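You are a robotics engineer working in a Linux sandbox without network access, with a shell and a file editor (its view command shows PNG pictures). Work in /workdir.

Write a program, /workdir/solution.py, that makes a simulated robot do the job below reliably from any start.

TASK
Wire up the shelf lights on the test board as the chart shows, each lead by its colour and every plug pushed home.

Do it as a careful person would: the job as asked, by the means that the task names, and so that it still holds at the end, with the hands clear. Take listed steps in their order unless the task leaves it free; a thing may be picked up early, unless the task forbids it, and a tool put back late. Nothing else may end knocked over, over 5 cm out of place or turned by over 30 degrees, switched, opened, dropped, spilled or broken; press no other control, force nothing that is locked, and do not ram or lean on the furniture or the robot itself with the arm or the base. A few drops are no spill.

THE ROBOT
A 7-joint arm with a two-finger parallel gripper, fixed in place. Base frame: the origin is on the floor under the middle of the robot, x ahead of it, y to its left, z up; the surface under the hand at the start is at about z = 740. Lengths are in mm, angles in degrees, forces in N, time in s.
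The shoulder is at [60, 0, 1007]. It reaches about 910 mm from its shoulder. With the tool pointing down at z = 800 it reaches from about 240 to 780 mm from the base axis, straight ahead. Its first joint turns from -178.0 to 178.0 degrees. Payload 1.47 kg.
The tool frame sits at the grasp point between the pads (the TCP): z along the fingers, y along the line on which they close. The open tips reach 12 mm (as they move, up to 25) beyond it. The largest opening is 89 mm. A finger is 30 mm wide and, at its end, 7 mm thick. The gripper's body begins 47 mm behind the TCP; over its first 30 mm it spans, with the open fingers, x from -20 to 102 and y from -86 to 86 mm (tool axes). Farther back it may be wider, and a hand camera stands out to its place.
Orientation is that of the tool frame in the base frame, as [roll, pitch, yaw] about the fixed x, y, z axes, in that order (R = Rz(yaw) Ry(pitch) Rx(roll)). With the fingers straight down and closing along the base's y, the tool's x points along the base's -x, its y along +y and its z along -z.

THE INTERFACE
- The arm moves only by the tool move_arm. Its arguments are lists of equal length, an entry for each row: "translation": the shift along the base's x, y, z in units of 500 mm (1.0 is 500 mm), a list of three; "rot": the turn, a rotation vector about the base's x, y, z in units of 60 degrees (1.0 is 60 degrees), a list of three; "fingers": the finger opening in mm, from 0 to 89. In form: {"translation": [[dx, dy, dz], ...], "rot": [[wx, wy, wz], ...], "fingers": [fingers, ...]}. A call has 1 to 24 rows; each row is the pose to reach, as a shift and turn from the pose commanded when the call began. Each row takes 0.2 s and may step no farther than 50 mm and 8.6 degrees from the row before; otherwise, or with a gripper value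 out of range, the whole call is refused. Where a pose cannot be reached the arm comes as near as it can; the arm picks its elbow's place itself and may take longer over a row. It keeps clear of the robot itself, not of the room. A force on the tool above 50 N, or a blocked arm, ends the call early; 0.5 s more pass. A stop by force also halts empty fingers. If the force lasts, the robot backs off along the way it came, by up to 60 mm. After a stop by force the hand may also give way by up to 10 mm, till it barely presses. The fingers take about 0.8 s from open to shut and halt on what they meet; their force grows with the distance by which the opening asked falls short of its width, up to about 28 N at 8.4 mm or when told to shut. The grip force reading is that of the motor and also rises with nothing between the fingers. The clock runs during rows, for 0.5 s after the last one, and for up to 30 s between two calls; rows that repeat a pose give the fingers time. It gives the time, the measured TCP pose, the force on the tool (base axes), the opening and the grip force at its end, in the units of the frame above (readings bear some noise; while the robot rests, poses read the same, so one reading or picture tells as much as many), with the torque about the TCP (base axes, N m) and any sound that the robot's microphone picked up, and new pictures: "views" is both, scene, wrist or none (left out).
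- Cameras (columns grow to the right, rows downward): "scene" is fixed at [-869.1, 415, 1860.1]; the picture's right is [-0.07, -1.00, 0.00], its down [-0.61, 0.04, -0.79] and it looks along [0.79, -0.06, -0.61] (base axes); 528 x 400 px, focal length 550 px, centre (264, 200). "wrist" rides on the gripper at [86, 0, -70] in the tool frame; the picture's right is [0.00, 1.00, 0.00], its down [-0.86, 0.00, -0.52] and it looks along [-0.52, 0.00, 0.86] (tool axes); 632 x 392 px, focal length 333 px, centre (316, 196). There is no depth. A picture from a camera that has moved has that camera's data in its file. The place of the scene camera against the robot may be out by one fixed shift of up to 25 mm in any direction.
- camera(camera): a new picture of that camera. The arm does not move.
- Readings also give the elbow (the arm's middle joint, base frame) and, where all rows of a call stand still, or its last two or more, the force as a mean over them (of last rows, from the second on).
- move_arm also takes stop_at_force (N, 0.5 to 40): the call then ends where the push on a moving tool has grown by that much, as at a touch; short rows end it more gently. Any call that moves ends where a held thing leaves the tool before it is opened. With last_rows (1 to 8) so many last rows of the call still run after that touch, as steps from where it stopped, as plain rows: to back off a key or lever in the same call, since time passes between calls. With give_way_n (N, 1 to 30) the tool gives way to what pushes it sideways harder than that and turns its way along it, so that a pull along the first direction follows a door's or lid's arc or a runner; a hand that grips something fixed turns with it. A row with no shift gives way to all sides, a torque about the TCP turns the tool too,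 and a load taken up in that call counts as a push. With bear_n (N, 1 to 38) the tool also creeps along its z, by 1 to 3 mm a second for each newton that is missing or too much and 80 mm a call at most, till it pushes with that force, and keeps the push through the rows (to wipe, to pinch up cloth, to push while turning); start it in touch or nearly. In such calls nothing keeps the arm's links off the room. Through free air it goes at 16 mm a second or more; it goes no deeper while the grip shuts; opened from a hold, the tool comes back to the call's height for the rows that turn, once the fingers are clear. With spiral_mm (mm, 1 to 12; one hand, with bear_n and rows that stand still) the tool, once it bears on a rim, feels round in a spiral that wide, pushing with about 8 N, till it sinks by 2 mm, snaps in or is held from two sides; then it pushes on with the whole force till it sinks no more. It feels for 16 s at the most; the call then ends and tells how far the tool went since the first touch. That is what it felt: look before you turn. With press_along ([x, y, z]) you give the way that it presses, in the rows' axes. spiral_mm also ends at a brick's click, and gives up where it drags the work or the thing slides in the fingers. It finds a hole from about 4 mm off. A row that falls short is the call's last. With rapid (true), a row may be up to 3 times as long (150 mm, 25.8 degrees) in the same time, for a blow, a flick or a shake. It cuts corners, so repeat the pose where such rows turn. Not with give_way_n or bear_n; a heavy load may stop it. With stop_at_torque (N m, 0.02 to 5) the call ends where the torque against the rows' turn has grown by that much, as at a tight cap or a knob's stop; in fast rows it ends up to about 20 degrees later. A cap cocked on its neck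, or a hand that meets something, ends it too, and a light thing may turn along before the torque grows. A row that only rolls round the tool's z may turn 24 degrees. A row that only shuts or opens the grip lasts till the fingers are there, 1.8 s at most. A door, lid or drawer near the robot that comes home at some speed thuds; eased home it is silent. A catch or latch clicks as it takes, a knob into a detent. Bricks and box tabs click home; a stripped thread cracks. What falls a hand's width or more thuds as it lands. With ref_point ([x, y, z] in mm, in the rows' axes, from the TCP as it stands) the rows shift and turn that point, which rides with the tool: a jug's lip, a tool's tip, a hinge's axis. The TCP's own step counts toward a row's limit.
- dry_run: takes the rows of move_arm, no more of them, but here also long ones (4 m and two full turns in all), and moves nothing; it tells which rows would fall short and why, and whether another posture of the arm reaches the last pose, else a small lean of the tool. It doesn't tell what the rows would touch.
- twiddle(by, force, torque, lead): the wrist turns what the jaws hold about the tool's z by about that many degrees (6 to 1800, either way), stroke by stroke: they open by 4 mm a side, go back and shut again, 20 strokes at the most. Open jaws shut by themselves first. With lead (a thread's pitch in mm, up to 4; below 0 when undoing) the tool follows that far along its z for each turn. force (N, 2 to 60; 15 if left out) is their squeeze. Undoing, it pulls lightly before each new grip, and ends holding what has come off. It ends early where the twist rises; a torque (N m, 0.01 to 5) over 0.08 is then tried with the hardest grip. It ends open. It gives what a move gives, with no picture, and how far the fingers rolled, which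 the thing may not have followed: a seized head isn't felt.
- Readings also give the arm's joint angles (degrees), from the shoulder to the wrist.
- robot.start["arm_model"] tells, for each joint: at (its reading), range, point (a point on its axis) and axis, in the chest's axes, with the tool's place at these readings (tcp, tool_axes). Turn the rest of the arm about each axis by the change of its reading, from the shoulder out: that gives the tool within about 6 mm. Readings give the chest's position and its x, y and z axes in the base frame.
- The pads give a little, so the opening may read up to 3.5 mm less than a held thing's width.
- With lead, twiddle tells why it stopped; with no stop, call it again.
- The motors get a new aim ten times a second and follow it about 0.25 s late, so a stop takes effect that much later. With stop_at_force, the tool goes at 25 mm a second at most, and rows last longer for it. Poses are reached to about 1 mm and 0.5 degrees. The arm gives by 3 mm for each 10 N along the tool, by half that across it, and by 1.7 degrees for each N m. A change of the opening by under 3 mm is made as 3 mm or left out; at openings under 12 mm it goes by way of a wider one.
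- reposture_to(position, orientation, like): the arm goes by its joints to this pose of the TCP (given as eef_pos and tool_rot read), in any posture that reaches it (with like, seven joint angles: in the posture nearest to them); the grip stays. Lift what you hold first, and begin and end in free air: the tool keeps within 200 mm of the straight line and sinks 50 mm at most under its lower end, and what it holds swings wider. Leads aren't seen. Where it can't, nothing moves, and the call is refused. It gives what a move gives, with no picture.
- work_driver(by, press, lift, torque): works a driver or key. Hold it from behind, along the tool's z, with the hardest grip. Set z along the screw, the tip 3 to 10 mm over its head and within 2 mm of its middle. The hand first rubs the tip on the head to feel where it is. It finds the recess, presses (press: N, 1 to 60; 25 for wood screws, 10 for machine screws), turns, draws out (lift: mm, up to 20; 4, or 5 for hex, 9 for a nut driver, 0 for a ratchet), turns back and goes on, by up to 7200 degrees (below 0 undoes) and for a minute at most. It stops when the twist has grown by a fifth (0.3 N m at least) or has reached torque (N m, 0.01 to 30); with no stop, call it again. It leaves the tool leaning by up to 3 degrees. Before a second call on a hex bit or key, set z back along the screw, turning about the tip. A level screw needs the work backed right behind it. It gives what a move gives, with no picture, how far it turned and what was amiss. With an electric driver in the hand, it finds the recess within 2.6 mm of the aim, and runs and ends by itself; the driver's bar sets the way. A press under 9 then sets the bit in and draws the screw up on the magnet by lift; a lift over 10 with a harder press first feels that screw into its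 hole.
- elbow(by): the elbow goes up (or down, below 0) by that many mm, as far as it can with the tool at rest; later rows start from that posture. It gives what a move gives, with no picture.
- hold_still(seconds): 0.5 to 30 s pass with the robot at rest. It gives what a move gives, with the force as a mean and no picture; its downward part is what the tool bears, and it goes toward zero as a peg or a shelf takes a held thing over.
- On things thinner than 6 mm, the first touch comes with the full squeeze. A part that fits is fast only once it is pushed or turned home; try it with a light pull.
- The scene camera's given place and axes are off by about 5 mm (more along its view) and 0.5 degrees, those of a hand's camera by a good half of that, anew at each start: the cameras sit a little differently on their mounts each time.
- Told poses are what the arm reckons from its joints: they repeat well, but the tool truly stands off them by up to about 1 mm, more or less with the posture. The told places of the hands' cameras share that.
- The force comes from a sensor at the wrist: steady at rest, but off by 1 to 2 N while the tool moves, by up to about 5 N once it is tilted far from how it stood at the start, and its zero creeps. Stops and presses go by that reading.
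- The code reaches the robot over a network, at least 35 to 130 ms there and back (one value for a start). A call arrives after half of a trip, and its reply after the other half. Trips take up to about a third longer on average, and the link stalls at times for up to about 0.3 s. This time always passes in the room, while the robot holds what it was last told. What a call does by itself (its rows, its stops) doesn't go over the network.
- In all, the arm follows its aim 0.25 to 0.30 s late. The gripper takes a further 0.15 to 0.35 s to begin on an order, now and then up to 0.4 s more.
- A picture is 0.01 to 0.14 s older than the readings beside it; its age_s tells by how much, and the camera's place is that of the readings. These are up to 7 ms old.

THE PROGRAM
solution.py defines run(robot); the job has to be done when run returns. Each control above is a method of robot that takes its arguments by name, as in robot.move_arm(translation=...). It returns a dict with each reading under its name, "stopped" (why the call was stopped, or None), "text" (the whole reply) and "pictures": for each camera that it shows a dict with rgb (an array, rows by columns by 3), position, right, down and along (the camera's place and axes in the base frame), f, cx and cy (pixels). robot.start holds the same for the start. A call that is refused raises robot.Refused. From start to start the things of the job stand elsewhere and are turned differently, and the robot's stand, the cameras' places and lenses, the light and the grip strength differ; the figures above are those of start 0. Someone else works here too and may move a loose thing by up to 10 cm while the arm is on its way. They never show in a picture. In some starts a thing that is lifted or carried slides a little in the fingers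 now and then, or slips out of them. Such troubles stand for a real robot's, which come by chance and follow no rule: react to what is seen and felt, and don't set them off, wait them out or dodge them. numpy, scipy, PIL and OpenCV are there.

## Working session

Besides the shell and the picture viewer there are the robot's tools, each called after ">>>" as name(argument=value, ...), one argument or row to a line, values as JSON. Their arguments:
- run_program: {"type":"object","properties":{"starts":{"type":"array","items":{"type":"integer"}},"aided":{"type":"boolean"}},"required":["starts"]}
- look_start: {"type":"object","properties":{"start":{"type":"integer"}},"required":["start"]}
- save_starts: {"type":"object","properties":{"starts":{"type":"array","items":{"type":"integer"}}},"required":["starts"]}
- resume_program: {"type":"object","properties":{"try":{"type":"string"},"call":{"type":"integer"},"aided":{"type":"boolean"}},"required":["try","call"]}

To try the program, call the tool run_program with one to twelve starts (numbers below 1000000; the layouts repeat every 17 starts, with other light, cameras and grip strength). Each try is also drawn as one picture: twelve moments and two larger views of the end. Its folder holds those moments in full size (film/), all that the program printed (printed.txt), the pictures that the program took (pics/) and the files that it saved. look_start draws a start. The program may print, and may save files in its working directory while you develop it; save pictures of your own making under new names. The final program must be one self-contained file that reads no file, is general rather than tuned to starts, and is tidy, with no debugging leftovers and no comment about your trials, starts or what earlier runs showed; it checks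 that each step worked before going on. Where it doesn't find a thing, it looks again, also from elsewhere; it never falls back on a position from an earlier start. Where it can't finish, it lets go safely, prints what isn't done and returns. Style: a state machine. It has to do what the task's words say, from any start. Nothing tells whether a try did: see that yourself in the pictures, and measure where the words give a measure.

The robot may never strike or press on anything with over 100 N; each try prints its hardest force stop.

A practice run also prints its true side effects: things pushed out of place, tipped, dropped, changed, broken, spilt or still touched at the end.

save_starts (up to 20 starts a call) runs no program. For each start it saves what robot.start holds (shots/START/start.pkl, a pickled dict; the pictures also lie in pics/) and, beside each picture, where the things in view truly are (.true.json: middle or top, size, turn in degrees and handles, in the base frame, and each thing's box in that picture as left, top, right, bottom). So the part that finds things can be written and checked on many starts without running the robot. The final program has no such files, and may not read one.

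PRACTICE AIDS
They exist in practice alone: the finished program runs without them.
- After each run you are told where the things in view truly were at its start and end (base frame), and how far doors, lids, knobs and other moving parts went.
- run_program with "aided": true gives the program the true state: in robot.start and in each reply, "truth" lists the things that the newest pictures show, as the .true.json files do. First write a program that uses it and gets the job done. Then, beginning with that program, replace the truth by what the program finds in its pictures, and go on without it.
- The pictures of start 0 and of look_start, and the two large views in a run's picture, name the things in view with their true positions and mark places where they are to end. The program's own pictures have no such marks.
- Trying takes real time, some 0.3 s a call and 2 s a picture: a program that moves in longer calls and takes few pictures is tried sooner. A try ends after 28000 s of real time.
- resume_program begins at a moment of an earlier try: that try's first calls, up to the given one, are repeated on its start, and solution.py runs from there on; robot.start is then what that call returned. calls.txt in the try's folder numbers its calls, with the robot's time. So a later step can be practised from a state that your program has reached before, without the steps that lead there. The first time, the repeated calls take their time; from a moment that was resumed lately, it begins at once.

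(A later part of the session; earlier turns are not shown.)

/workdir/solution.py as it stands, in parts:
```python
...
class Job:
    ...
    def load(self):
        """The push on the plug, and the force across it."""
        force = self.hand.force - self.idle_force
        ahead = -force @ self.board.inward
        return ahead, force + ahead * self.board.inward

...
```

>>> run_program(
  starts=[114,115,116,117,118,119,120,121,122,123,127,129],
)

```text
start 114: the program ran to its end; ended at 1007 s after 523 calls; force stops 0; side effects: none; picture: runs/023_start114/film.png
truly, at the start (base frame, mm): red lead middle [347.0, 298.0, 745.0]; red plug middle [425.0, 383.0, 746.0], turned -59.0 degrees; red plug middle [457.0, 326.0, 746.0], turned -60.0 degrees; yellow lead middle [247.0, 329.0, 743.0]; yellow plug middle [246.0, 444.0, 746.0], turned -16.0 degrees; yellow plug middle [305.0, 424.0, 746.0], turned -15.0 degrees; blue lead middle [587.0, 115.0, 742.0]; blue plug middle [680.0, 181.0, 746.0], turned -71.0 degrees; blue plug middle [701.0, 120.0, 746.0], turned -71.0 degrees; green lead middle [580.0, -23.0, 742.0]; green plug middle [656.0, 61.0, 746.0], turned -58.0 degrees; green plug middle [689.0, 8.0, 746.0], turned -58.0 degrees; black lead middle [495.0, 182.0, 742.0]; black plug middle [519.0, 294.0, 746.0], turned -28.0 degrees; black plug middle [575.0, 264.0, 746.0], turned -28.0 degrees
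truly, at the end (base frame, mm): red lead middle [360.0, 421.0, 761.0]; red plug middle [362.0, 559.0, 784.0], turned -44.0 degrees; red plug middle [499.0, 422.0, 784.0], turned -45.0 degrees; yellow lead middle [420.0, 358.0, 769.0]; yellow plug middle [535.0, 386.0, 784.0], turned 135.0 degrees; yellow plug middle [436.0, 485.0, 784.0], turned -45.0 degrees; blue lead middle [564.0, 215.0, 761.0]; blue plug middle [570.0, 351.0, 784.0], turned -45.0 degrees; blue plug middle [701.0, 220.0, 784.0], turned -45.0 degrees; green lead middle [611.0, 162.0, 763.0]; green plug middle [636.0, 285.0, 784.0], turned -45.0 degrees; green plug middle [736.0, 185.0, 785.0], turned -46.0 degrees; black lead middle [741.0, 46.0, 760.0]; black plug middle [832.0, 89.0, 784.0], turned -45.0 degrees; black plug middle [772.0, 149.0, 784.0], turned -45.0 degrees
10 of 10 plugs are home.

start 115: the program ran to its end; ended at 1023 s after 557 calls; force stops 0; side effects: none; picture: runs/023_start115/film.png
truly, at the start (base frame, mm): red lead middle [293.0, 287.0, 742.0]; red plug middle [390.0, 346.0, 746.0], turned -75.0 degrees; red plug middle [407.0, 284.0, 746.0], turned -75.0 degrees; yellow lead middle [185.0, 391.0, 742.0]; yellow plug middle [277.0, 459.0, 746.0], turned -70.0 degrees; yellow plug middle [299.0, 399.0, 746.0], turned -70.0 degrees; blue lead middle [536.0, 44.0, 742.0]; blue plug middle [582.0, 148.0, 746.0], turned -40.0 degrees; blue plug middle [631.0, 107.0, 746.0], turned -40.0 degrees; green lead middle [657.0, -25.0, 742.0]; green plug middle [682.0, 87.0, 746.0], turned -29.0 degrees; green plug middle [738.0, 56.0, 746.0], turned -29.0 degrees; black lead middle [487.0, 130.0, 742.0]; black plug middle [514.0, 241.0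, 746.0], turned -30.0 degrees; black plug middle [569.0, 209.0, 746.0], turned -30.0 degrees; wiring chart middle [774.0, 415.0, 873.0], turned -45.0 degrees
truly, at the end (base frame, mm): red lead middle [325.0, 386.0, 761.0]; red plug middle [326.0, 524.0, 784.0], turned -45.0 degrees; red plug middle [464.0, 386.0, 784.0], turned -45.0 degrees; yellow lead middle [384.0, 322.0, 769.0]; yellow plug middle [499.0, 351.0, 784.0], turned 135.0 degrees; yellow plug middle [400.0, 450.0, 784.0], turned -45.0 degrees; blue lead middle [530.0, 179.0, 761.0]; blue plug middle [535.0, 315.0, 784.0], turned -45.0 degrees; blue plug middle [665.0, 185.0, 784.0], turned -45.0 degrees; green lead middle [574.0, 130.0, 761.0]; green plug middle [600.0, 250.0, 784.0], turned -45.0 degrees; green plug middle [701.0, 149.0, 785.0], turned -46.0 degrees; black lead middle [696.0, 5.0, 760.0]; black plug middle [736.0, 114.0, 784.0], turned -46.0 degrees; black plug middle [796.0, 54.0, 784.0], turned -45.0 degrees; short divider middle [178.0, 621.0, 767.0], turned 45.0 degrees
10 of 10 plugs are home.

start 116: the program ran to its end; ended at 1137 s after 617 calls; force stops 0; side effects: none; picture: runs/023_start116/film.png
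truly, at the start (base frame, mm): red lead middle [352.0, 48.0, 743.0]; red plug middle [458.0, 49.0, 746.0], turned -110.0 degrees; red plug middle [455.0, -17.0, 746.0], turned -106.0 degrees; yellow lead middle [327.0, 138.0, 744.0]; yellow plug middle [446.0, 150.0, 746.0], turned -96.0 degrees; yellow plug middle [423.0, 90.0, 746.0], turned -97.0 degrees; blue lead middle [386.0, -221.0, 743.0]; blue plug middle [485.0, -267.0, 747.0], turned -129.0 degrees; blue plug middle [451.0, -320.0, 746.0], turned -128.0 degrees; green lead middle [395.0, -408.0, 742.0]; green plug middle [506.0, -434.0, 746.0], turned -120.0 degrees; black lead middle [409.0, -202.0, 744.0]; black plug middle [508.0, -146.0, 746.0], turned -81.0 degrees; black plug middle [523.0, -210.0, 746.0], turned -76.0 degrees
truly, at the end (base frame, mm): red lead middle [454.0, 40.0, 761.0]; red plug middle [551.0, 140.0, 784.0], turned -90.0 degrees; red plug middle [551.0, -55.0, 784.0], turned -90.0 degrees; yellow lead middle [447.0, -36.0, 761.0]; yellow plug middle [551.0, 35.0, 784.0], turned -90.0 degrees; yellow plug middle [551.0, -105.0, 784.0], turned -90.0 degrees; blue lead middle [476.0, -266.0, 770.0]; green lead middle [447.0, -318.0, 762.0]; black lead middle [446.0, -487.0, 760.0]; short divider middle [515.0, 313.0, 767.0], turned 0.0 degrees; slotted block middle [515.0, 355.0, 749.0], turned -90.0 degrees; compartment lid middle [350.0, 370.0, 752.0], turned -84.0 degrees; wiring chart middle [804.0, -237.0, 873.0], turned -97.0 degrees
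10 of 10 plugs are home.

start 117: the program ran to its end; ended at 967 s after 531 calls; force stops 0; side effects: none; picture: runs/023_start117/film.png
truly, at the start (base frame, mm): red lead middle [330.0, -1.0, 742.0]; red plug middle [444.0, -3.0, 746.0], turned -107.0 degrees; red plug middle [425.0, -64.0, 746.0], turned -107.0 degrees; yellow lead middle [406.0, 298.0, 742.0]; yellow plug middle [512.0, 256.0, 746.0], turned -128.0 degrees; yellow plug middle [473.0, 206.0, 746.0], turned -128.0 degrees; blue lead middle [330.0, -307.0, 744.0]; blue plug middle [408.0, -223.0, 746.0], turned -56.0 degrees; blue plug middle [440.0, -276.0, 746.0], turned -61.0 degrees; green lead middle [353.0, -333.0, 742.0]; green plug middle [465.0, -354.0, 746.0], turned -117.0 degrees; green plug middle [437.0, -411.0, 746.0], turned -114.0 degrees; black lead middle [397.0, -220.0, 742.0]; black plug middle [492.0, -158.0, 746.0], turned -73.0 degrees; black plug middle [511.0, -219.0, 746.0], turned -73.0 degrees; wiring chart middle [787.0, -91.0, 873.0], turned -88.0 degrees
truly, at the end (base frame, mm): red lead middle [453.0, 93.0, 760.0]; red plug middle [551.0, 190.0, 784.0], turned -89.0 degrees; red plug middle [551.0, -5.0, 784.0], turned -90.0 degrees; yellow lead middle [462.0, 16.0, 766.0]; yellow plug middle [551.0, -55.0, 784.0], turned -90.0 degrees; yellow plug middle [551.0, 85.0, 784.0], turned -89.0 degrees; blue lead middle [453.0, -196.0, 759.0]; blue plug middle [551.0, -105.0, 784.0], turned -90.0 degrees; blue plug middle [551.0, -290.0, 784.0], turned -90.0 degrees; green lead middle [447.0, -268.0, 762.0]; green plug middle [551.0, -198.0, 784.0], turned -90.0 degrees; green plug middle [551.0, -340.0, 784.0], turned -90.0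 degrees; black lead middle [457.0, -425.0, 760.0]; black plug middle [551.0, -475.0, 784.0], turned -90.0 degrees; black plug middle [551.0, -390.0, 784.0], turned -89.0 degrees; short divider middle [515.0, 363.0, 767.0], turned 0.0 degrees
10 of 10 plugs are home.

start 118: the program ran to its end; ended at 1072 s after 579 calls; force stops 0; side effects: none; picture: runs/023_start118/film.png
truly, at the start (base frame, mm): red lead middle [364.0, -182.0, 745.0]; red plug middle [442.0, -105.0, 746.0], turned -59.0 degrees; red plug middle [479.0, -156.0, 746.0], turned -69.0 degrees; yellow lead middle [407.0, 38.0, 742.0]; yellow plug middle [513.0, 79.0, 746.0], turned -85.0 degrees; yellow plug middle [519.0, 15.0, 746.0], turned -85.0 degrees; blue lead middle [355.0, -388.0, 742.0]; blue plug middle [468.0, -396.0, 746.0], turned -110.0 degrees; blue plug middle [447.0, -456.0, 746.0], turned -110.0 degrees; green lead middle [275.0, -406.0, 741.0]; green plug middle [389.0, -401.0, 746.0], turned -104.0 degrees; green plug middle [374.0, -463.0, 746.0], turned -104.0 degrees; black lead middle [363.0, -201.0, 742.0]; black plug middle [484.0, -226.0, 746.0], turned -113.0 degrees; black plug middle [437.0, -275.0, 746.0], turned -113.0 degrees
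truly, at the end (base frame, mm): red lead middle [457.0, -14.0, 766.0]; red plug middle [551.0, -105.0, 784.0], turned 91.0 degrees; red plug middle [551.0, 90.0, 784.0], turned -90.0 degrees; yellow lead middle [447.0, -85.0, 762.0]; yellow plug middle [551.0, -15.0, 784.0], turned -90.0 degrees; yellow plug middle [551.0, -155.0, 784.0], turned -90.0 degrees; blue lead middle [451.0, -297.0, 761.0]; blue plug middle [551.0, -205.0, 784.0], turned -90.0 degrees; blue plug middle [551.0, -390.0, 784.0], turned -90.0 degrees; green lead middle [448.0, -366.0, 761.0]; green plug middle [551.0, -298.0, 784.0], turned -90.0 degrees; green plug middle [551.0, -440.0, 784.0], turned -91.0 degrees; black lead middle [446.0, -539.0, 760.0]; black plug middle [551.0, -490.0, 784.0], turned -90.0 degrees; black plug middle [551.0, -575.0, 784.0], turned -90.0 degrees; short divider middle [515.0, 263.0, 767.0], turned 0.0 degrees
10 of 10 plugs are home.

start 119: the program ran to its end; ended at 880 s after 518 calls; force stops 0; side effects: none; picture: runs/023_start119/film.png
truly, at the start (base frame, mm): red lead middle [304.0, 298.0, 742.0]; red plug middle [374.0, 388.0, 746.0], turned -54.0 degrees; red plug middle [412.0, 336.0, 746.0], turned -54.0 degrees; yellow lead middle [163.0, 288.0, 739.0]; yellow plug middle [172.0, 401.0, 746.0], turned -21.0 degrees; yellow plug middle [231.0, 379.0, 746.0], turned -21.0 degrees; blue lead middle [471.0, 164.0, 742.0]; blue plug middle [548.0, 248.0, 746.0], turned -59.0 degrees; blue plug middle [581.0, 193.0, 746.0], turned -59.0 degrees; green lead middle [651.0, -1.0, 742.0]; green plug middle [703.0, 100.0, 746.0], turned -44.0 degrees; green plug middle [749.0, 56.0, 746.0], turned -44.0 degrees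; black lead middle [357.0, 200.0, 742.0]; black plug middle [425.0, 292.0, 746.0], turned -53.0 degrees; black plug middle [464.0, 241.0, 746.0], turned -53.0 degrees
truly, at the end (base frame, mm): red lead middle [289.0, 421.0, 761.0]; red plug middle [291.0, 559.0, 784.0], turned -45.0 degrees; red plug middle [429.0, 422.0, 784.0], turned -45.0 degrees; yellow lead middle [342.0, 361.0, 762.0]; yellow plug middle [365.0, 485.0, 784.0], turned -45.0 degrees; yellow plug middle [464.0, 386.0, 784.0], turned -45.0 degrees; blue lead middle [493.0, 215.0, 761.0]; blue plug middle [499.0, 351.0, 784.0], turned -45.0 degrees; blue plug middle [630.0, 220.0, 784.0], turned -45.0 degrees; green lead middle [541.0, 162.0, 762.0]; green plug middle [565.0, 285.0, 784.0], turned -45.0 degrees; green plug middle [665.0, 185.0, 784.0], turned -45.0 degrees; black lead middle [663.0, 51.0, 762.0]; black plug middle [761.0, 89.0, 784.0], turned -45.0 degrees; black plug middle [701.0, 149.0, 784.0], turned -45.0 degrees; short divider middle [143.0, 656.0, 767.0], turned 45.0 degrees
10 of 10 plugs are home.

start 120: the program ran to its end; ended at 1153 s after 582 calls; force stops 0; side effects: none; picture: runs/023_start120/film.png
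truly, at the start (base frame, mm): red lead middle [368.0, 277.0, 744.0]; red plug middle [374.0, 391.0, 746.0], turned -23.0 degrees; red plug middle [433.0, 369.0, 746.0], turned -20.0 degrees; yellow lead middle [299.0, 420.0, 742.0]; yellow plug middle [363.0, 514.0, 746.0], turned -51.0 degrees; yellow plug middle [404.0, 465.0, 746.0], turned -51.0 degrees; blue lead middle [520.0, 66.0, 743.0]; blue plug middle [581.0, 162.0, 746.0], turned -49.0 degrees; blue plug middle [623.0, 114.0, 746.0], turned -48.0 degrees; green lead middle [624.0, 98.0, 742.0]; green plug middle [715.0, 167.0, 746.0], turned -69.0 degrees; green plug middle [738.0, 107.0, 746.0], turned -69.0 degrees; black lead middle [415.0, 265.0, 742.0]; black plug middle [492.0, 349.0, 746.0], turned -59.0 degrees; black plug middle [525.0, 295.0, 746.0], turned -59.0 degrees
truly, at the end (base frame, mm): red lead middle [368.0, 419.0, 766.0]; red plug middle [499.0, 422.0, 784.0], turned 134.0 degrees; red plug middle [362.0, 559.0, 784.0], turned -45.0 degrees; yellow lead middle [427.0, 373.0, 767.0]; yellow plug middle [534.0, 386.0, 784.0], turned -45.0 degrees; yellow plug middle [436.0, 485.0, 784.0], turned -45.0 degrees; blue lead middle [567.0, 231.0, 778.0]; blue plug middle [701.0, 220.0, 784.0], turned -46.0 degrees; blue plug middle [570.0, 351.0, 784.0], turned -45.0 degrees; green lead middle [611.0, 163.0, 760.0]; green plug middle [636.0, 285.0, 784.0], turned -45.0 degrees; green plug middle [736.0, 185.0, 784.0], turned -45.0 degrees; black lead middle [755.0, 36.0, 771.0]; black plug middle [772.0, 149.0, 784.0], turned -45.0 degrees; black plug middle [832.0, 89.0, 784.0], turned 136.0 degrees; wiring chart middle [818.0, 474.0, 873.0], turned -47.0 degrees
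Setback with the yellow lead: the plug sits badly in the fingers.
10 of 10 plugs are home.

start 121: the program ran to its end; ended at 1022 s after 538 calls; force stops 0; side effects: none; picture: runs/023_start121/film.png
truly, at the start (base frame, mm): red lead middle [355.0, 267.0, 743.0]; red plug middle [378.0, 383.0, 746.0], turned -26.0 degrees; red plug middle [431.0, 347.0, 746.0], turned -24.0 degrees; yellow lead middle [275.0, 439.0, 742.0]; yellow plug middle [341.0, 533.0, 746.0], turned -51.0 degrees; yellow plug middle [381.0, 483.0, 746.0], turned -51.0 degrees; blue lead middle [560.0, 79.0, 744.0]; blue plug middle [582.0, 190.0, 746.0], turned -26.0 degrees; blue plug middle [638.0, 163.0, 746.0], turned -32.0 degrees; green lead middle [622.0, 71.0, 742.0]; green plug middle [699.0, 156.0, 746.0], turned -58.0 degrees; green plug middle [732.0, 101.0, 746.0], turned -58.0 degrees; black lead middle [451.0, 255.0, 744.0]; black plug middle [535.0, 333.0, 746.0], turned -63.0 degrees; black plug middle [564.0, 276.0, 746.0], turned -64.0 degrees
truly, at the end (base frame, mm): red lead middle [335.0, 454.0, 766.0]; red plug middle [464.0, 457.0, 784.0], turned 135.0 degrees; red plug middle [326.0, 595.0, 784.0], turned -45.0 degrees; yellow lead middle [378.0, 395.0, 762.0]; yellow plug middle [400.0, 521.0, 784.0], turned -45.0 degrees; yellow plug middle [499.0, 422.0, 784.0], turned -45.0 degrees; blue lead middle [537.0, 248.0, 766.0]; blue plug middle [665.0, 255.0, 784.0], turned 136.0 degrees; blue plug middle [535.0, 386.0, 784.0], turned -45.0 degrees; green lead middle [576.0, 197.0, 761.0]; green plug middle [600.0, 320.0, 784.0], turned -45.0 degrees; green plug middle [701.0, 220.0, 784.0], turned -45.0 degrees; black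 lead middle [697.0, 75.0, 759.0]; black plug middle [736.0, 185.0, 784.0], turned -46.0 degrees; short divider middle [178.0, 692.0, 767.0], turned 45.0 degrees; short divider middle [148.0, 721.0, 767.0], turned 45.0 degrees
10 of 10 plugs are home.

start 122: the program ran to its end; ended at 1403 s after 759 calls; force stops 0; side effects: none; picture: runs/023_start122/film.png
truly, at the start (base frame, mm): red lead middle [330.0, 253.0, 744.0]; red plug middle [329.0, 367.0, 746.0], turned -15.0 degrees; red plug middle [391.0, 350.0, 747.0], turned -15.0 degrees; yellow lead middle [185.0, 441.0, 742.0]; yellow plug middle [285.0, 496.0, 746.0], turned -78.0 degrees; yellow plug middle [299.0, 433.0, 746.0], turned -78.0 degrees; blue lead middle [495.0, 21.0, 742.0]; blue plug middle [519.0, 132.0, 746.0], turned -28.0 degrees; blue plug middle [575.0, 102.0, 746.0], turned -28.0 degrees; green lead middle [602.0, -70.0, 742.0]; green plug middle [621.0, 42.0, 746.0], turned -26.0 degrees; green plug middle [679.0, 14.0, 746.0], turned -26.0 degrees; black lead middle [337.0, 252.0, 744.0]; black plug middle [434.0, 312.0, 746.0], turned -76.0 degrees; black plug middle [451.0, 252.0, 746.0], turned -75.0 degrees; short divider middle [178.0, 621.0, 767.0], turned 45.0 degrees
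truly, at the end (base frame, mm): red lead middle [331.0, 395.0, 777.0]; red plug middle [326.0, 524.0, 784.0], turned 135.0 degrees; red plug middle [464.0, 386.0, 784.0], turned 134.0 degrees; yellow lead middle [377.0, 325.0, 762.0]; yellow plug middle [400.0, 450.0, 784.0], turned -45.0 degrees; yellow plug middle [499.0, 351.0, 784.0], turned -45.0 degrees; blue lead middle [529.0, 179.0, 763.0]; blue plug middle [666.0, 185.0, 784.0], turned -45.0 degrees; green lead middle [576.0, 127.0, 761.0]; green plug middle [601.0, 250.0, 784.0], turned -45.0 degrees; green plug middle [701.0, 149.0, 784.0], turned -45.0 degrees; short divider middle [178.0, 621.0, 767.0], turned 45.0 degrees; short divider middle [148.0, 651.0, 767.0], turned 45.0 degrees; slotted block middle [148.0, 651.0, 749.0], turned -45.0 degrees; short divider middle [119.0, 680.0, 767.0], turned 45.0 degrees; compartment lid middle [21.0, 544.0, 752.0], turned -39.0 degrees
Setback with the black lead: the plug sits badly in the fingers.
Setback with the black lead: the fingers could not take hold.
Setback with the black lead: the fingers could not take hold.
Setback with the black lead: the fingers could not take hold.
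Setback with the black lead: a closer look did not show the plug as expected.
Setback with the black lead: a closer look did not show the plug as expected.
Setback with the black lead: a closer look did not show the plug as expected.
Setback with the black lead: the fingers could not take hold.
Setback with the black lead: the fingers could not take hold.
Setback with the black lead: the fingers could not take hold.
Setback with the black lead: the plug did not click.
10 of 10 plugs are home.

start 123: the program ran to its end; ended at 1029 s after 560 calls; force stops 0; side effects: none; picture: runs/023_start123/film.png
truly, at the start (base frame, mm): red lead middle [349.0, -51.0, 742.0]; red plug middle [462.0, -35.0, 746.0], turned -98.0 degrees; red plug middle [453.0, -98.0, 746.0], turned -98.0 degrees; yellow lead middle [265.0, 31.0, 739.0]; yellow plug middle [369.0, 79.0, 746.0], turned -82.0 degrees; yellow plug middle [378.0, 17.0, 746.0], turned -82.0 degrees; blue lead middle [334.0, -391.0, 742.0]; blue plug middle [447.0, -373.0, 746.0], turned -97.0 degrees; blue plug middle [439.0, -436.0, 746.0], turned -97.0 degrees; green lead middle [393.0, -574.0, 742.0]; green plug middle [481.0, -502.0, 746.0], turned -67.0 degrees; green plug middle [506.0, -560.0, 746.0], turned -67.0 degrees; black lead middle [365.0, -255.0, 742.0]; black plug middle [465.0, -201.0, 746.0], turned -78.0 degrees; black plug middle [478.0, -263.0, 746.0], turned -78.0 degrees
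truly, at the end (base frame, mm): red lead middle [453.0, -7.0, 760.0]; red plug middle [551.0, 90.0, 784.0], turned -89.0 degrees; red plug middle [551.0, -105.0, 784.0], turned -90.0 degrees; yellow lead middle [465.0, -90.0, 764.0]; yellow plug middle [551.0, -155.0, 784.0], turned -90.0 degrees; yellow plug middle [551.0, -15.0, 784.0], turned -90.0 degrees; blue lead middle [451.0, -297.0, 762.0]; blue plug middle [551.0, -205.0, 784.0], turned -90.0 degrees; blue plug middle [551.0, -390.0, 784.0], turned -90.0 degrees; green lead middle [447.0, -368.0, 762.0]; green plug middle [551.0, -298.0, 784.0], turned -90.0 degrees; green plug middle [551.0, -440.0, 784.0], turned -90.0 degrees; black lead middle [456.0, -536.0, 763.0]; black plug middle [551.0, -575.0, 784.0], turned -90.0 degrees; black plug middle [551.0, -490.0, 784.0], turned -90.0 degrees; short divider middle [515.0, 263.0, 767.0], turned 0.0 degrees
10 of 10 plugs are home.

start 127: the program ran to its end; ended at 1034 s after 573 calls; force stops 0; side effects: none; picture: runs/023_start127/film.png
truly, at the start (base frame, mm): red lead middle [400.0, 12.0, 742.0]; red plug middle [505.0, 56.0, 746.0], turned -84.0 degrees; red plug middle [512.0, -8.0, 746.0], turned -84.0 degrees; yellow lead middle [275.0, 43.0, 740.0]; yellow plug middle [359.0, 121.0, 746.0], turned -63.0 degrees; yellow plug middle [386.0, 65.0, 747.0], turned -62.0 degrees; blue lead middle [391.0, -357.0, 742.0]; blue plug middle [498.0, -319.0, 746.0], turned -87.0 degrees; blue plug middle [502.0, -383.0, 746.0], turned -87.0 degrees; green lead middle [397.0, -466.0, 742.0]; green plug middle [507.0, -495.0, 746.0], turned -121.0 degrees; green plug middle [474.0, -550.0, 746.0], turned -121.0 degrees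; black lead middle [370.0, -256.0, 742.0]; black plug middle [460.0, -186.0, 746.0], turned -68.0 degrees; black plug middle [484.0, -245.0, 746.0], turned -68.0 degrees
truly, at the end (base frame, mm): red lead middle [453.0, 42.0, 760.0]; red plug middle [551.0, 140.0, 784.0], turned -90.0 degrees; red plug middle [551.0, -55.0, 784.0], turned -90.0 degrees; yellow lead middle [470.0, -54.0, 765.0]; yellow plug middle [551.0, -105.0, 784.0], turned -90.0 degrees; yellow plug middle [551.0, 35.0, 784.0], turned -89.0 degrees; blue lead middle [455.0, -255.0, 765.0]; blue plug middle [551.0, -340.0, 784.0], turned 90.0 degrees; blue plug middle [551.0, -155.0, 784.0], turned -90.0 degrees; green lead middle [447.0, -318.0, 762.0]; green plug middle [551.0, -248.0, 784.0], turned -90.0 degrees; green plug middle [551.0, -390.0, 784.0], turned -90.0 degrees; black lead middle [455.0, -484.0, 763.0]; black plug middle [551.0, -525.0, 784.0], turned -90.0 degrees; black plug middle [551.0, -440.0, 784.0], turned -90.0 degrees; short divider middle [515.0, 313.0, 767.0], turned 0.0 degrees
10 of 10 plugs are home.

start 129: the program ran to its end; ended at 1015 s after 544 calls; force stops 0; side effects: none; picture: runs/023_start129/film.png
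truly, at the start (base frame, mm): red lead middle [343.0, 267.0, 742.0]; red plug middle [367.0, 379.0, 746.0], turned -28.0 degrees; red plug middle [424.0, 348.0, 746.0], turned -28.0 degrees; yellow lead middle [193.0, 477.0, 742.0]; yellow plug middle [287.0, 543.0, 746.0], turned -71.0 degrees; yellow plug middle [307.0, 482.0, 746.0], turned -71.0 degrees; blue lead middle [374.0, 131.0, 737.0]; blue plug middle [438.0, 225.0, 747.0], turned -51.0 degrees; blue plug middle [478.0, 176.0, 746.0], turned -50.0 degrees; green lead middle [556.0, 30.0, 742.0]; green plug middle [652.0, 90.0, 746.0], turned -74.0 degrees; green plug middle [670.0, 29.0, 746.0], turned -74.0 degrees; black lead middle [415.0, 229.0, 744.0]; black plug middle [463.0, 321.0, 746.0], turned -54.0 degrees; black plug middle [501.0, 269.0, 746.0], turned -54.0 degrees; compartment lid middle [21.0, 615.0, 752.0], turned -39.0 degrees
truly, at the end (base frame, mm): red lead middle [334.0, 455.0, 768.0]; red plug middle [464.0, 457.0, 784.0], turned 137.0 degrees; red plug middle [326.0, 595.0, 784.0], turned -45.0 degrees; yellow lead middle [377.0, 396.0, 762.0]; yellow plug middle [400.0, 521.0, 784.0], turned -45.0 degrees; yellow plug middle [499.0, 422.0, 784.0], turned -45.0 degrees; blue lead middle [529.0, 252.0, 761.0]; blue plug middle [535.0, 386.0, 784.0], turned -45.0 degrees; blue plug middle [666.0, 255.0, 784.0], turned -45.0 degrees; green lead middle [574.0, 200.0, 761.0]; green plug middle [601.0, 320.0, 784.0], turned -45.0 degrees; green plug middle [701.0, 220.0, 784.0], turned -45.0 degrees; black lead middle [687.0, 101.0, 768.0]; black plug middle [796.0, 125.0, 784.0], turned -45.0 degrees; black plug middle [736.0, 185.0, 784.0], turned 134.0 degrees; short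 divider middle [178.0, 692.0, 767.0], turned 45.0 degrees
Setback with the green lead: the plug slid in the fingers.
10 of 10 plugs are home.
```

```bash
cd /workdir && cmp solution.py tmp/final3.py && echo final3-in-place; python - <<'E'
import glob,numpy as np,cv2
from PIL import Image
rows=[]
for run in ['023_start116','023_start121','023_start122']:
    f=sorted(glob.glob(f'/workdir/runs/{run}/pics/*wrist*.png'))[-3:]
    im=np.hstack([np.asarray(Image.open(p).convert('RGB'))[0:260,40:-40] for p in f]).copy()
    cv2.putText(im,run[9:],(3,120),0,.7,(255,0,255),2);rows.append(im)
Image.fromarray(np.vstack(rows)).save('/workdir/tmp/a.png')
E
python tmp/gap.py 023_start116 023_start121 023_start122
```

```text
final3-in-place
023_start116 [[6.2, -0.0, 0.0], [0.4, 0.0, -0.3, 1.0, -1.5], [0.4, 0.3, -0.3, -0.4]]
023_start121 [[-0.2, 0.2], [-0.3, -0.3, 0.0, 1.4, 0.9], [-0.8, -0.0, 0.0, 0.3]]
023_start122 [[0.2, -0.2], [0.6, 0.0, -0.0, 0.4, -0.7], [0.3, 0.4, -0.3, -0.5]]
```

View /workdir/tmp/a.png

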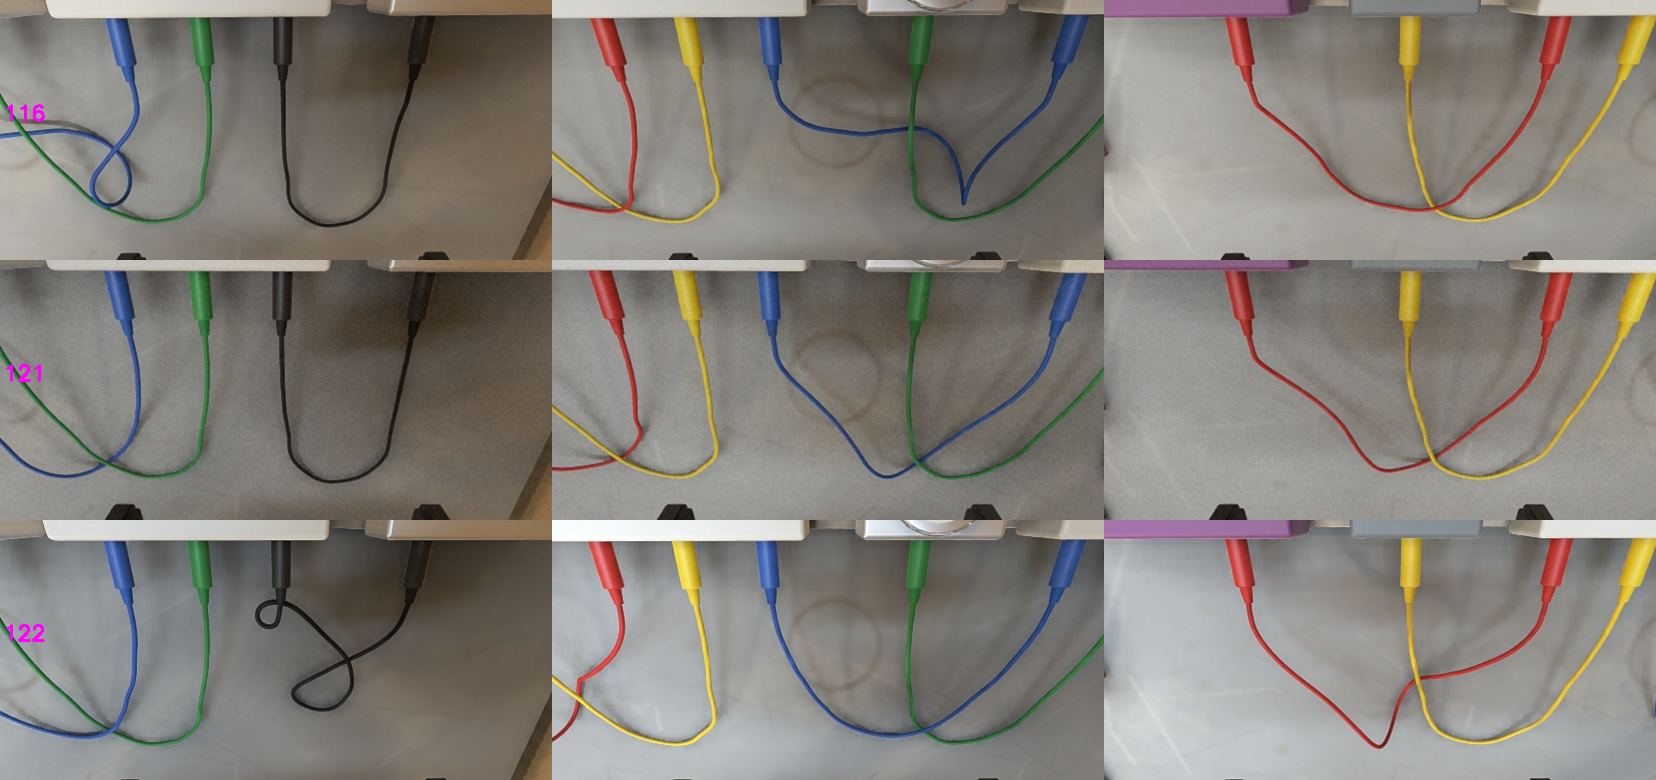

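View /workdir/runs/023_start122/film.png

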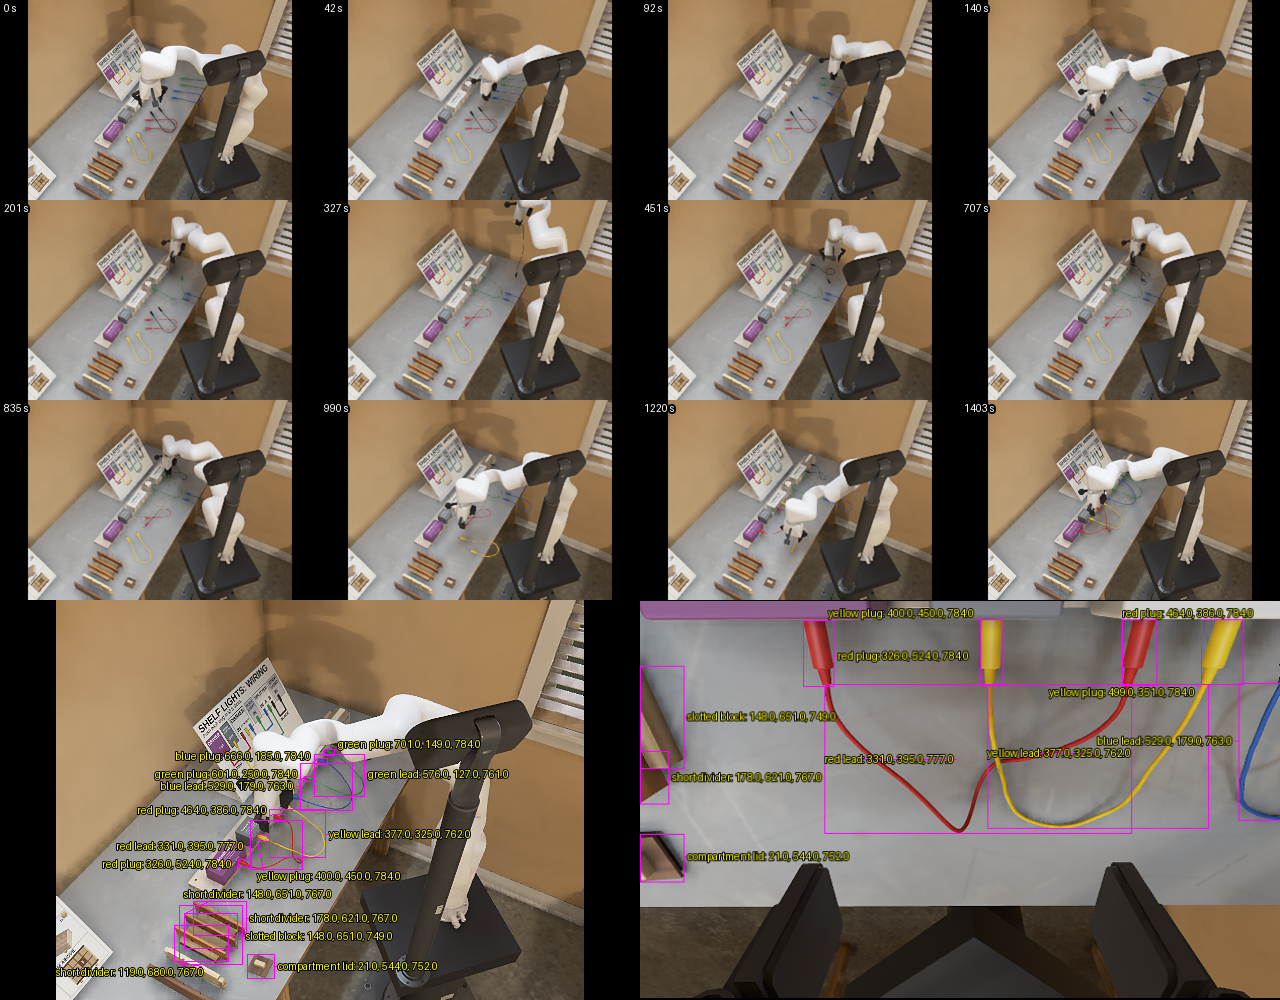

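```bash
cd /workdir && sed -n 1479,1540p solution.py && python - <<'E'
import glob,json,numpy as np,cv2
from PIL import Image
run='023_start122'
ims=[]
for p in sorted(glob.glob(f'/workdir/runs/{run}/pics/*wrist*.png')):
    c=json.load(open(p[:-4]+'.json'));P=np.array(c['position']);n=int(p.split('/')[-1][:3])
    if 190<n<520 and 900<P[2]<1000:
        print(n,np.round(P),end='; ')
        im=np.asarray(Image.open(p).convert('RGB'))[20:300,120:512].copy()
        im=(255*(im/255.)**0.75).astype(np.uint8)
        cv2.putText(im,str(n),(5,24),0,.8,(255,0,255),2);ims.append(im)
ims=ims[:16]
while len(ims)%4: ims.append(0*ims[0])
Image.fromarray(np.vstack([np.hstack(ims[i:i+4]) for i in range(0,len(ims),4)])).save('tmp/a.png')
E
```

```text
    def setback(self, reason, state=State.RELEASE):
        """Report a failed step and count it against the lead in hand."""
        print(f"Setback with the {self.move.plug.colour} lead: {reason}.")
        self.planner.setbacks[self.move.plug.colour] += 1
        return state

    def blocked(self, point):
        """Note that the fingers could not take hold at this point."""
        self.planner.blocked.append(point)
        return self.setback("the fingers could not take hold")

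    def look_closely(self, point, yaw):
        """Bring the open hand over a point, with the camera's side toward yaw, and take a picture."""
        hand = self.hand
        axes = upright_axes(hand, point, yaw)
        above = point - 25.0 * heading(yaw)
        above[2] = self.board.table + 195.0
        hand.travel(hand.within_reach(above, axes), axes)
        hand.move(hand.place - 90.0 * UP, opening=60.0, settle=1, look=True)
        return hand.view()

    def approach(self):
        """Look at the plug from close by: it may have been moved."""
        plug = self.move.plug
        view = self.look_closely(plug.centre, plug.yaw)
        plugs = [other for other in self.loose_plugs(view, plug.colour, [plug.centre])
                 if np.linalg.norm(other.centre - plug.centre) < 20.0 and other.axis @ plug.axis > 0.9]
        if not plugs:
            self.phantoms.append(plug)
            return self.setback("a closer look did not show the plug as expected")
        plug.centre, plug.yaw = plugs[0].centre, plugs[0].yaw
        return State.GRIP_PLUG

    def lower_fingers(self, point, yaw, tips, pitch=0.0):
        """Feel the way down round this point, till the tips are at this height above the table.
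        Returns the height that they have reached."""
        hand = self.hand
        pose = grasp_pose(hand, point, yaw, self.board.table + tips, pitch)
        if pose is None:
            return np.inf
        place, axes = pose
        hand.move(hand.within_reach(place + 72.0 * UP, axes, 0.0), axes, NARROW, settle=2)
        if hand.move(place + 16.0 * UP, stop_at_force=5.0):
            hand.aim(place, axes, step=2.0, stop_at_force=4.0)
        return tips + hand.measured[0][2] - place[2]

    def close_on(self, point, axis):
        """Shut the fingers and note how they hold what is there."""
        self.hand.move(opening=0.0, look=True)
        place, axes = self.hand.measured
        self.held = Held(axes.T @ (point - place) * [1.0, 0.0, 1.0],
                         np.degrees(np.arcsin(axes[:, 2] @ axis)))

    def holds_anything(self):
        return self.hand.width > 1.0

    def holds_plug(self):
        return abs(self.hand.width - 2.0 * PLUG_RADIUS - 0.4) < 0.9

    def grip_plug(self):
        """Take the plug by its body; the opening tells whether that worked."""
        hand, plug = self.hand, self.move.plug
221 [692. -91. 916.]; 269 [570.   5. 915.]; 284 [771. 148. 911.]; 301 [707.  62. 915.]; 317 [710.  60. 915.]; 333 [710.  60. 916.]; 349 [712.  54. 915.]; 362 [714.  52. 916.]; 374 [636.  54. 915.]; 387 [700.  46. 915.]; 403 [697.  44. 915.]; 419 [691.  42. 915.]; 436 [711.  45. 916.]; 491 [727. 117. 915.]; 
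```

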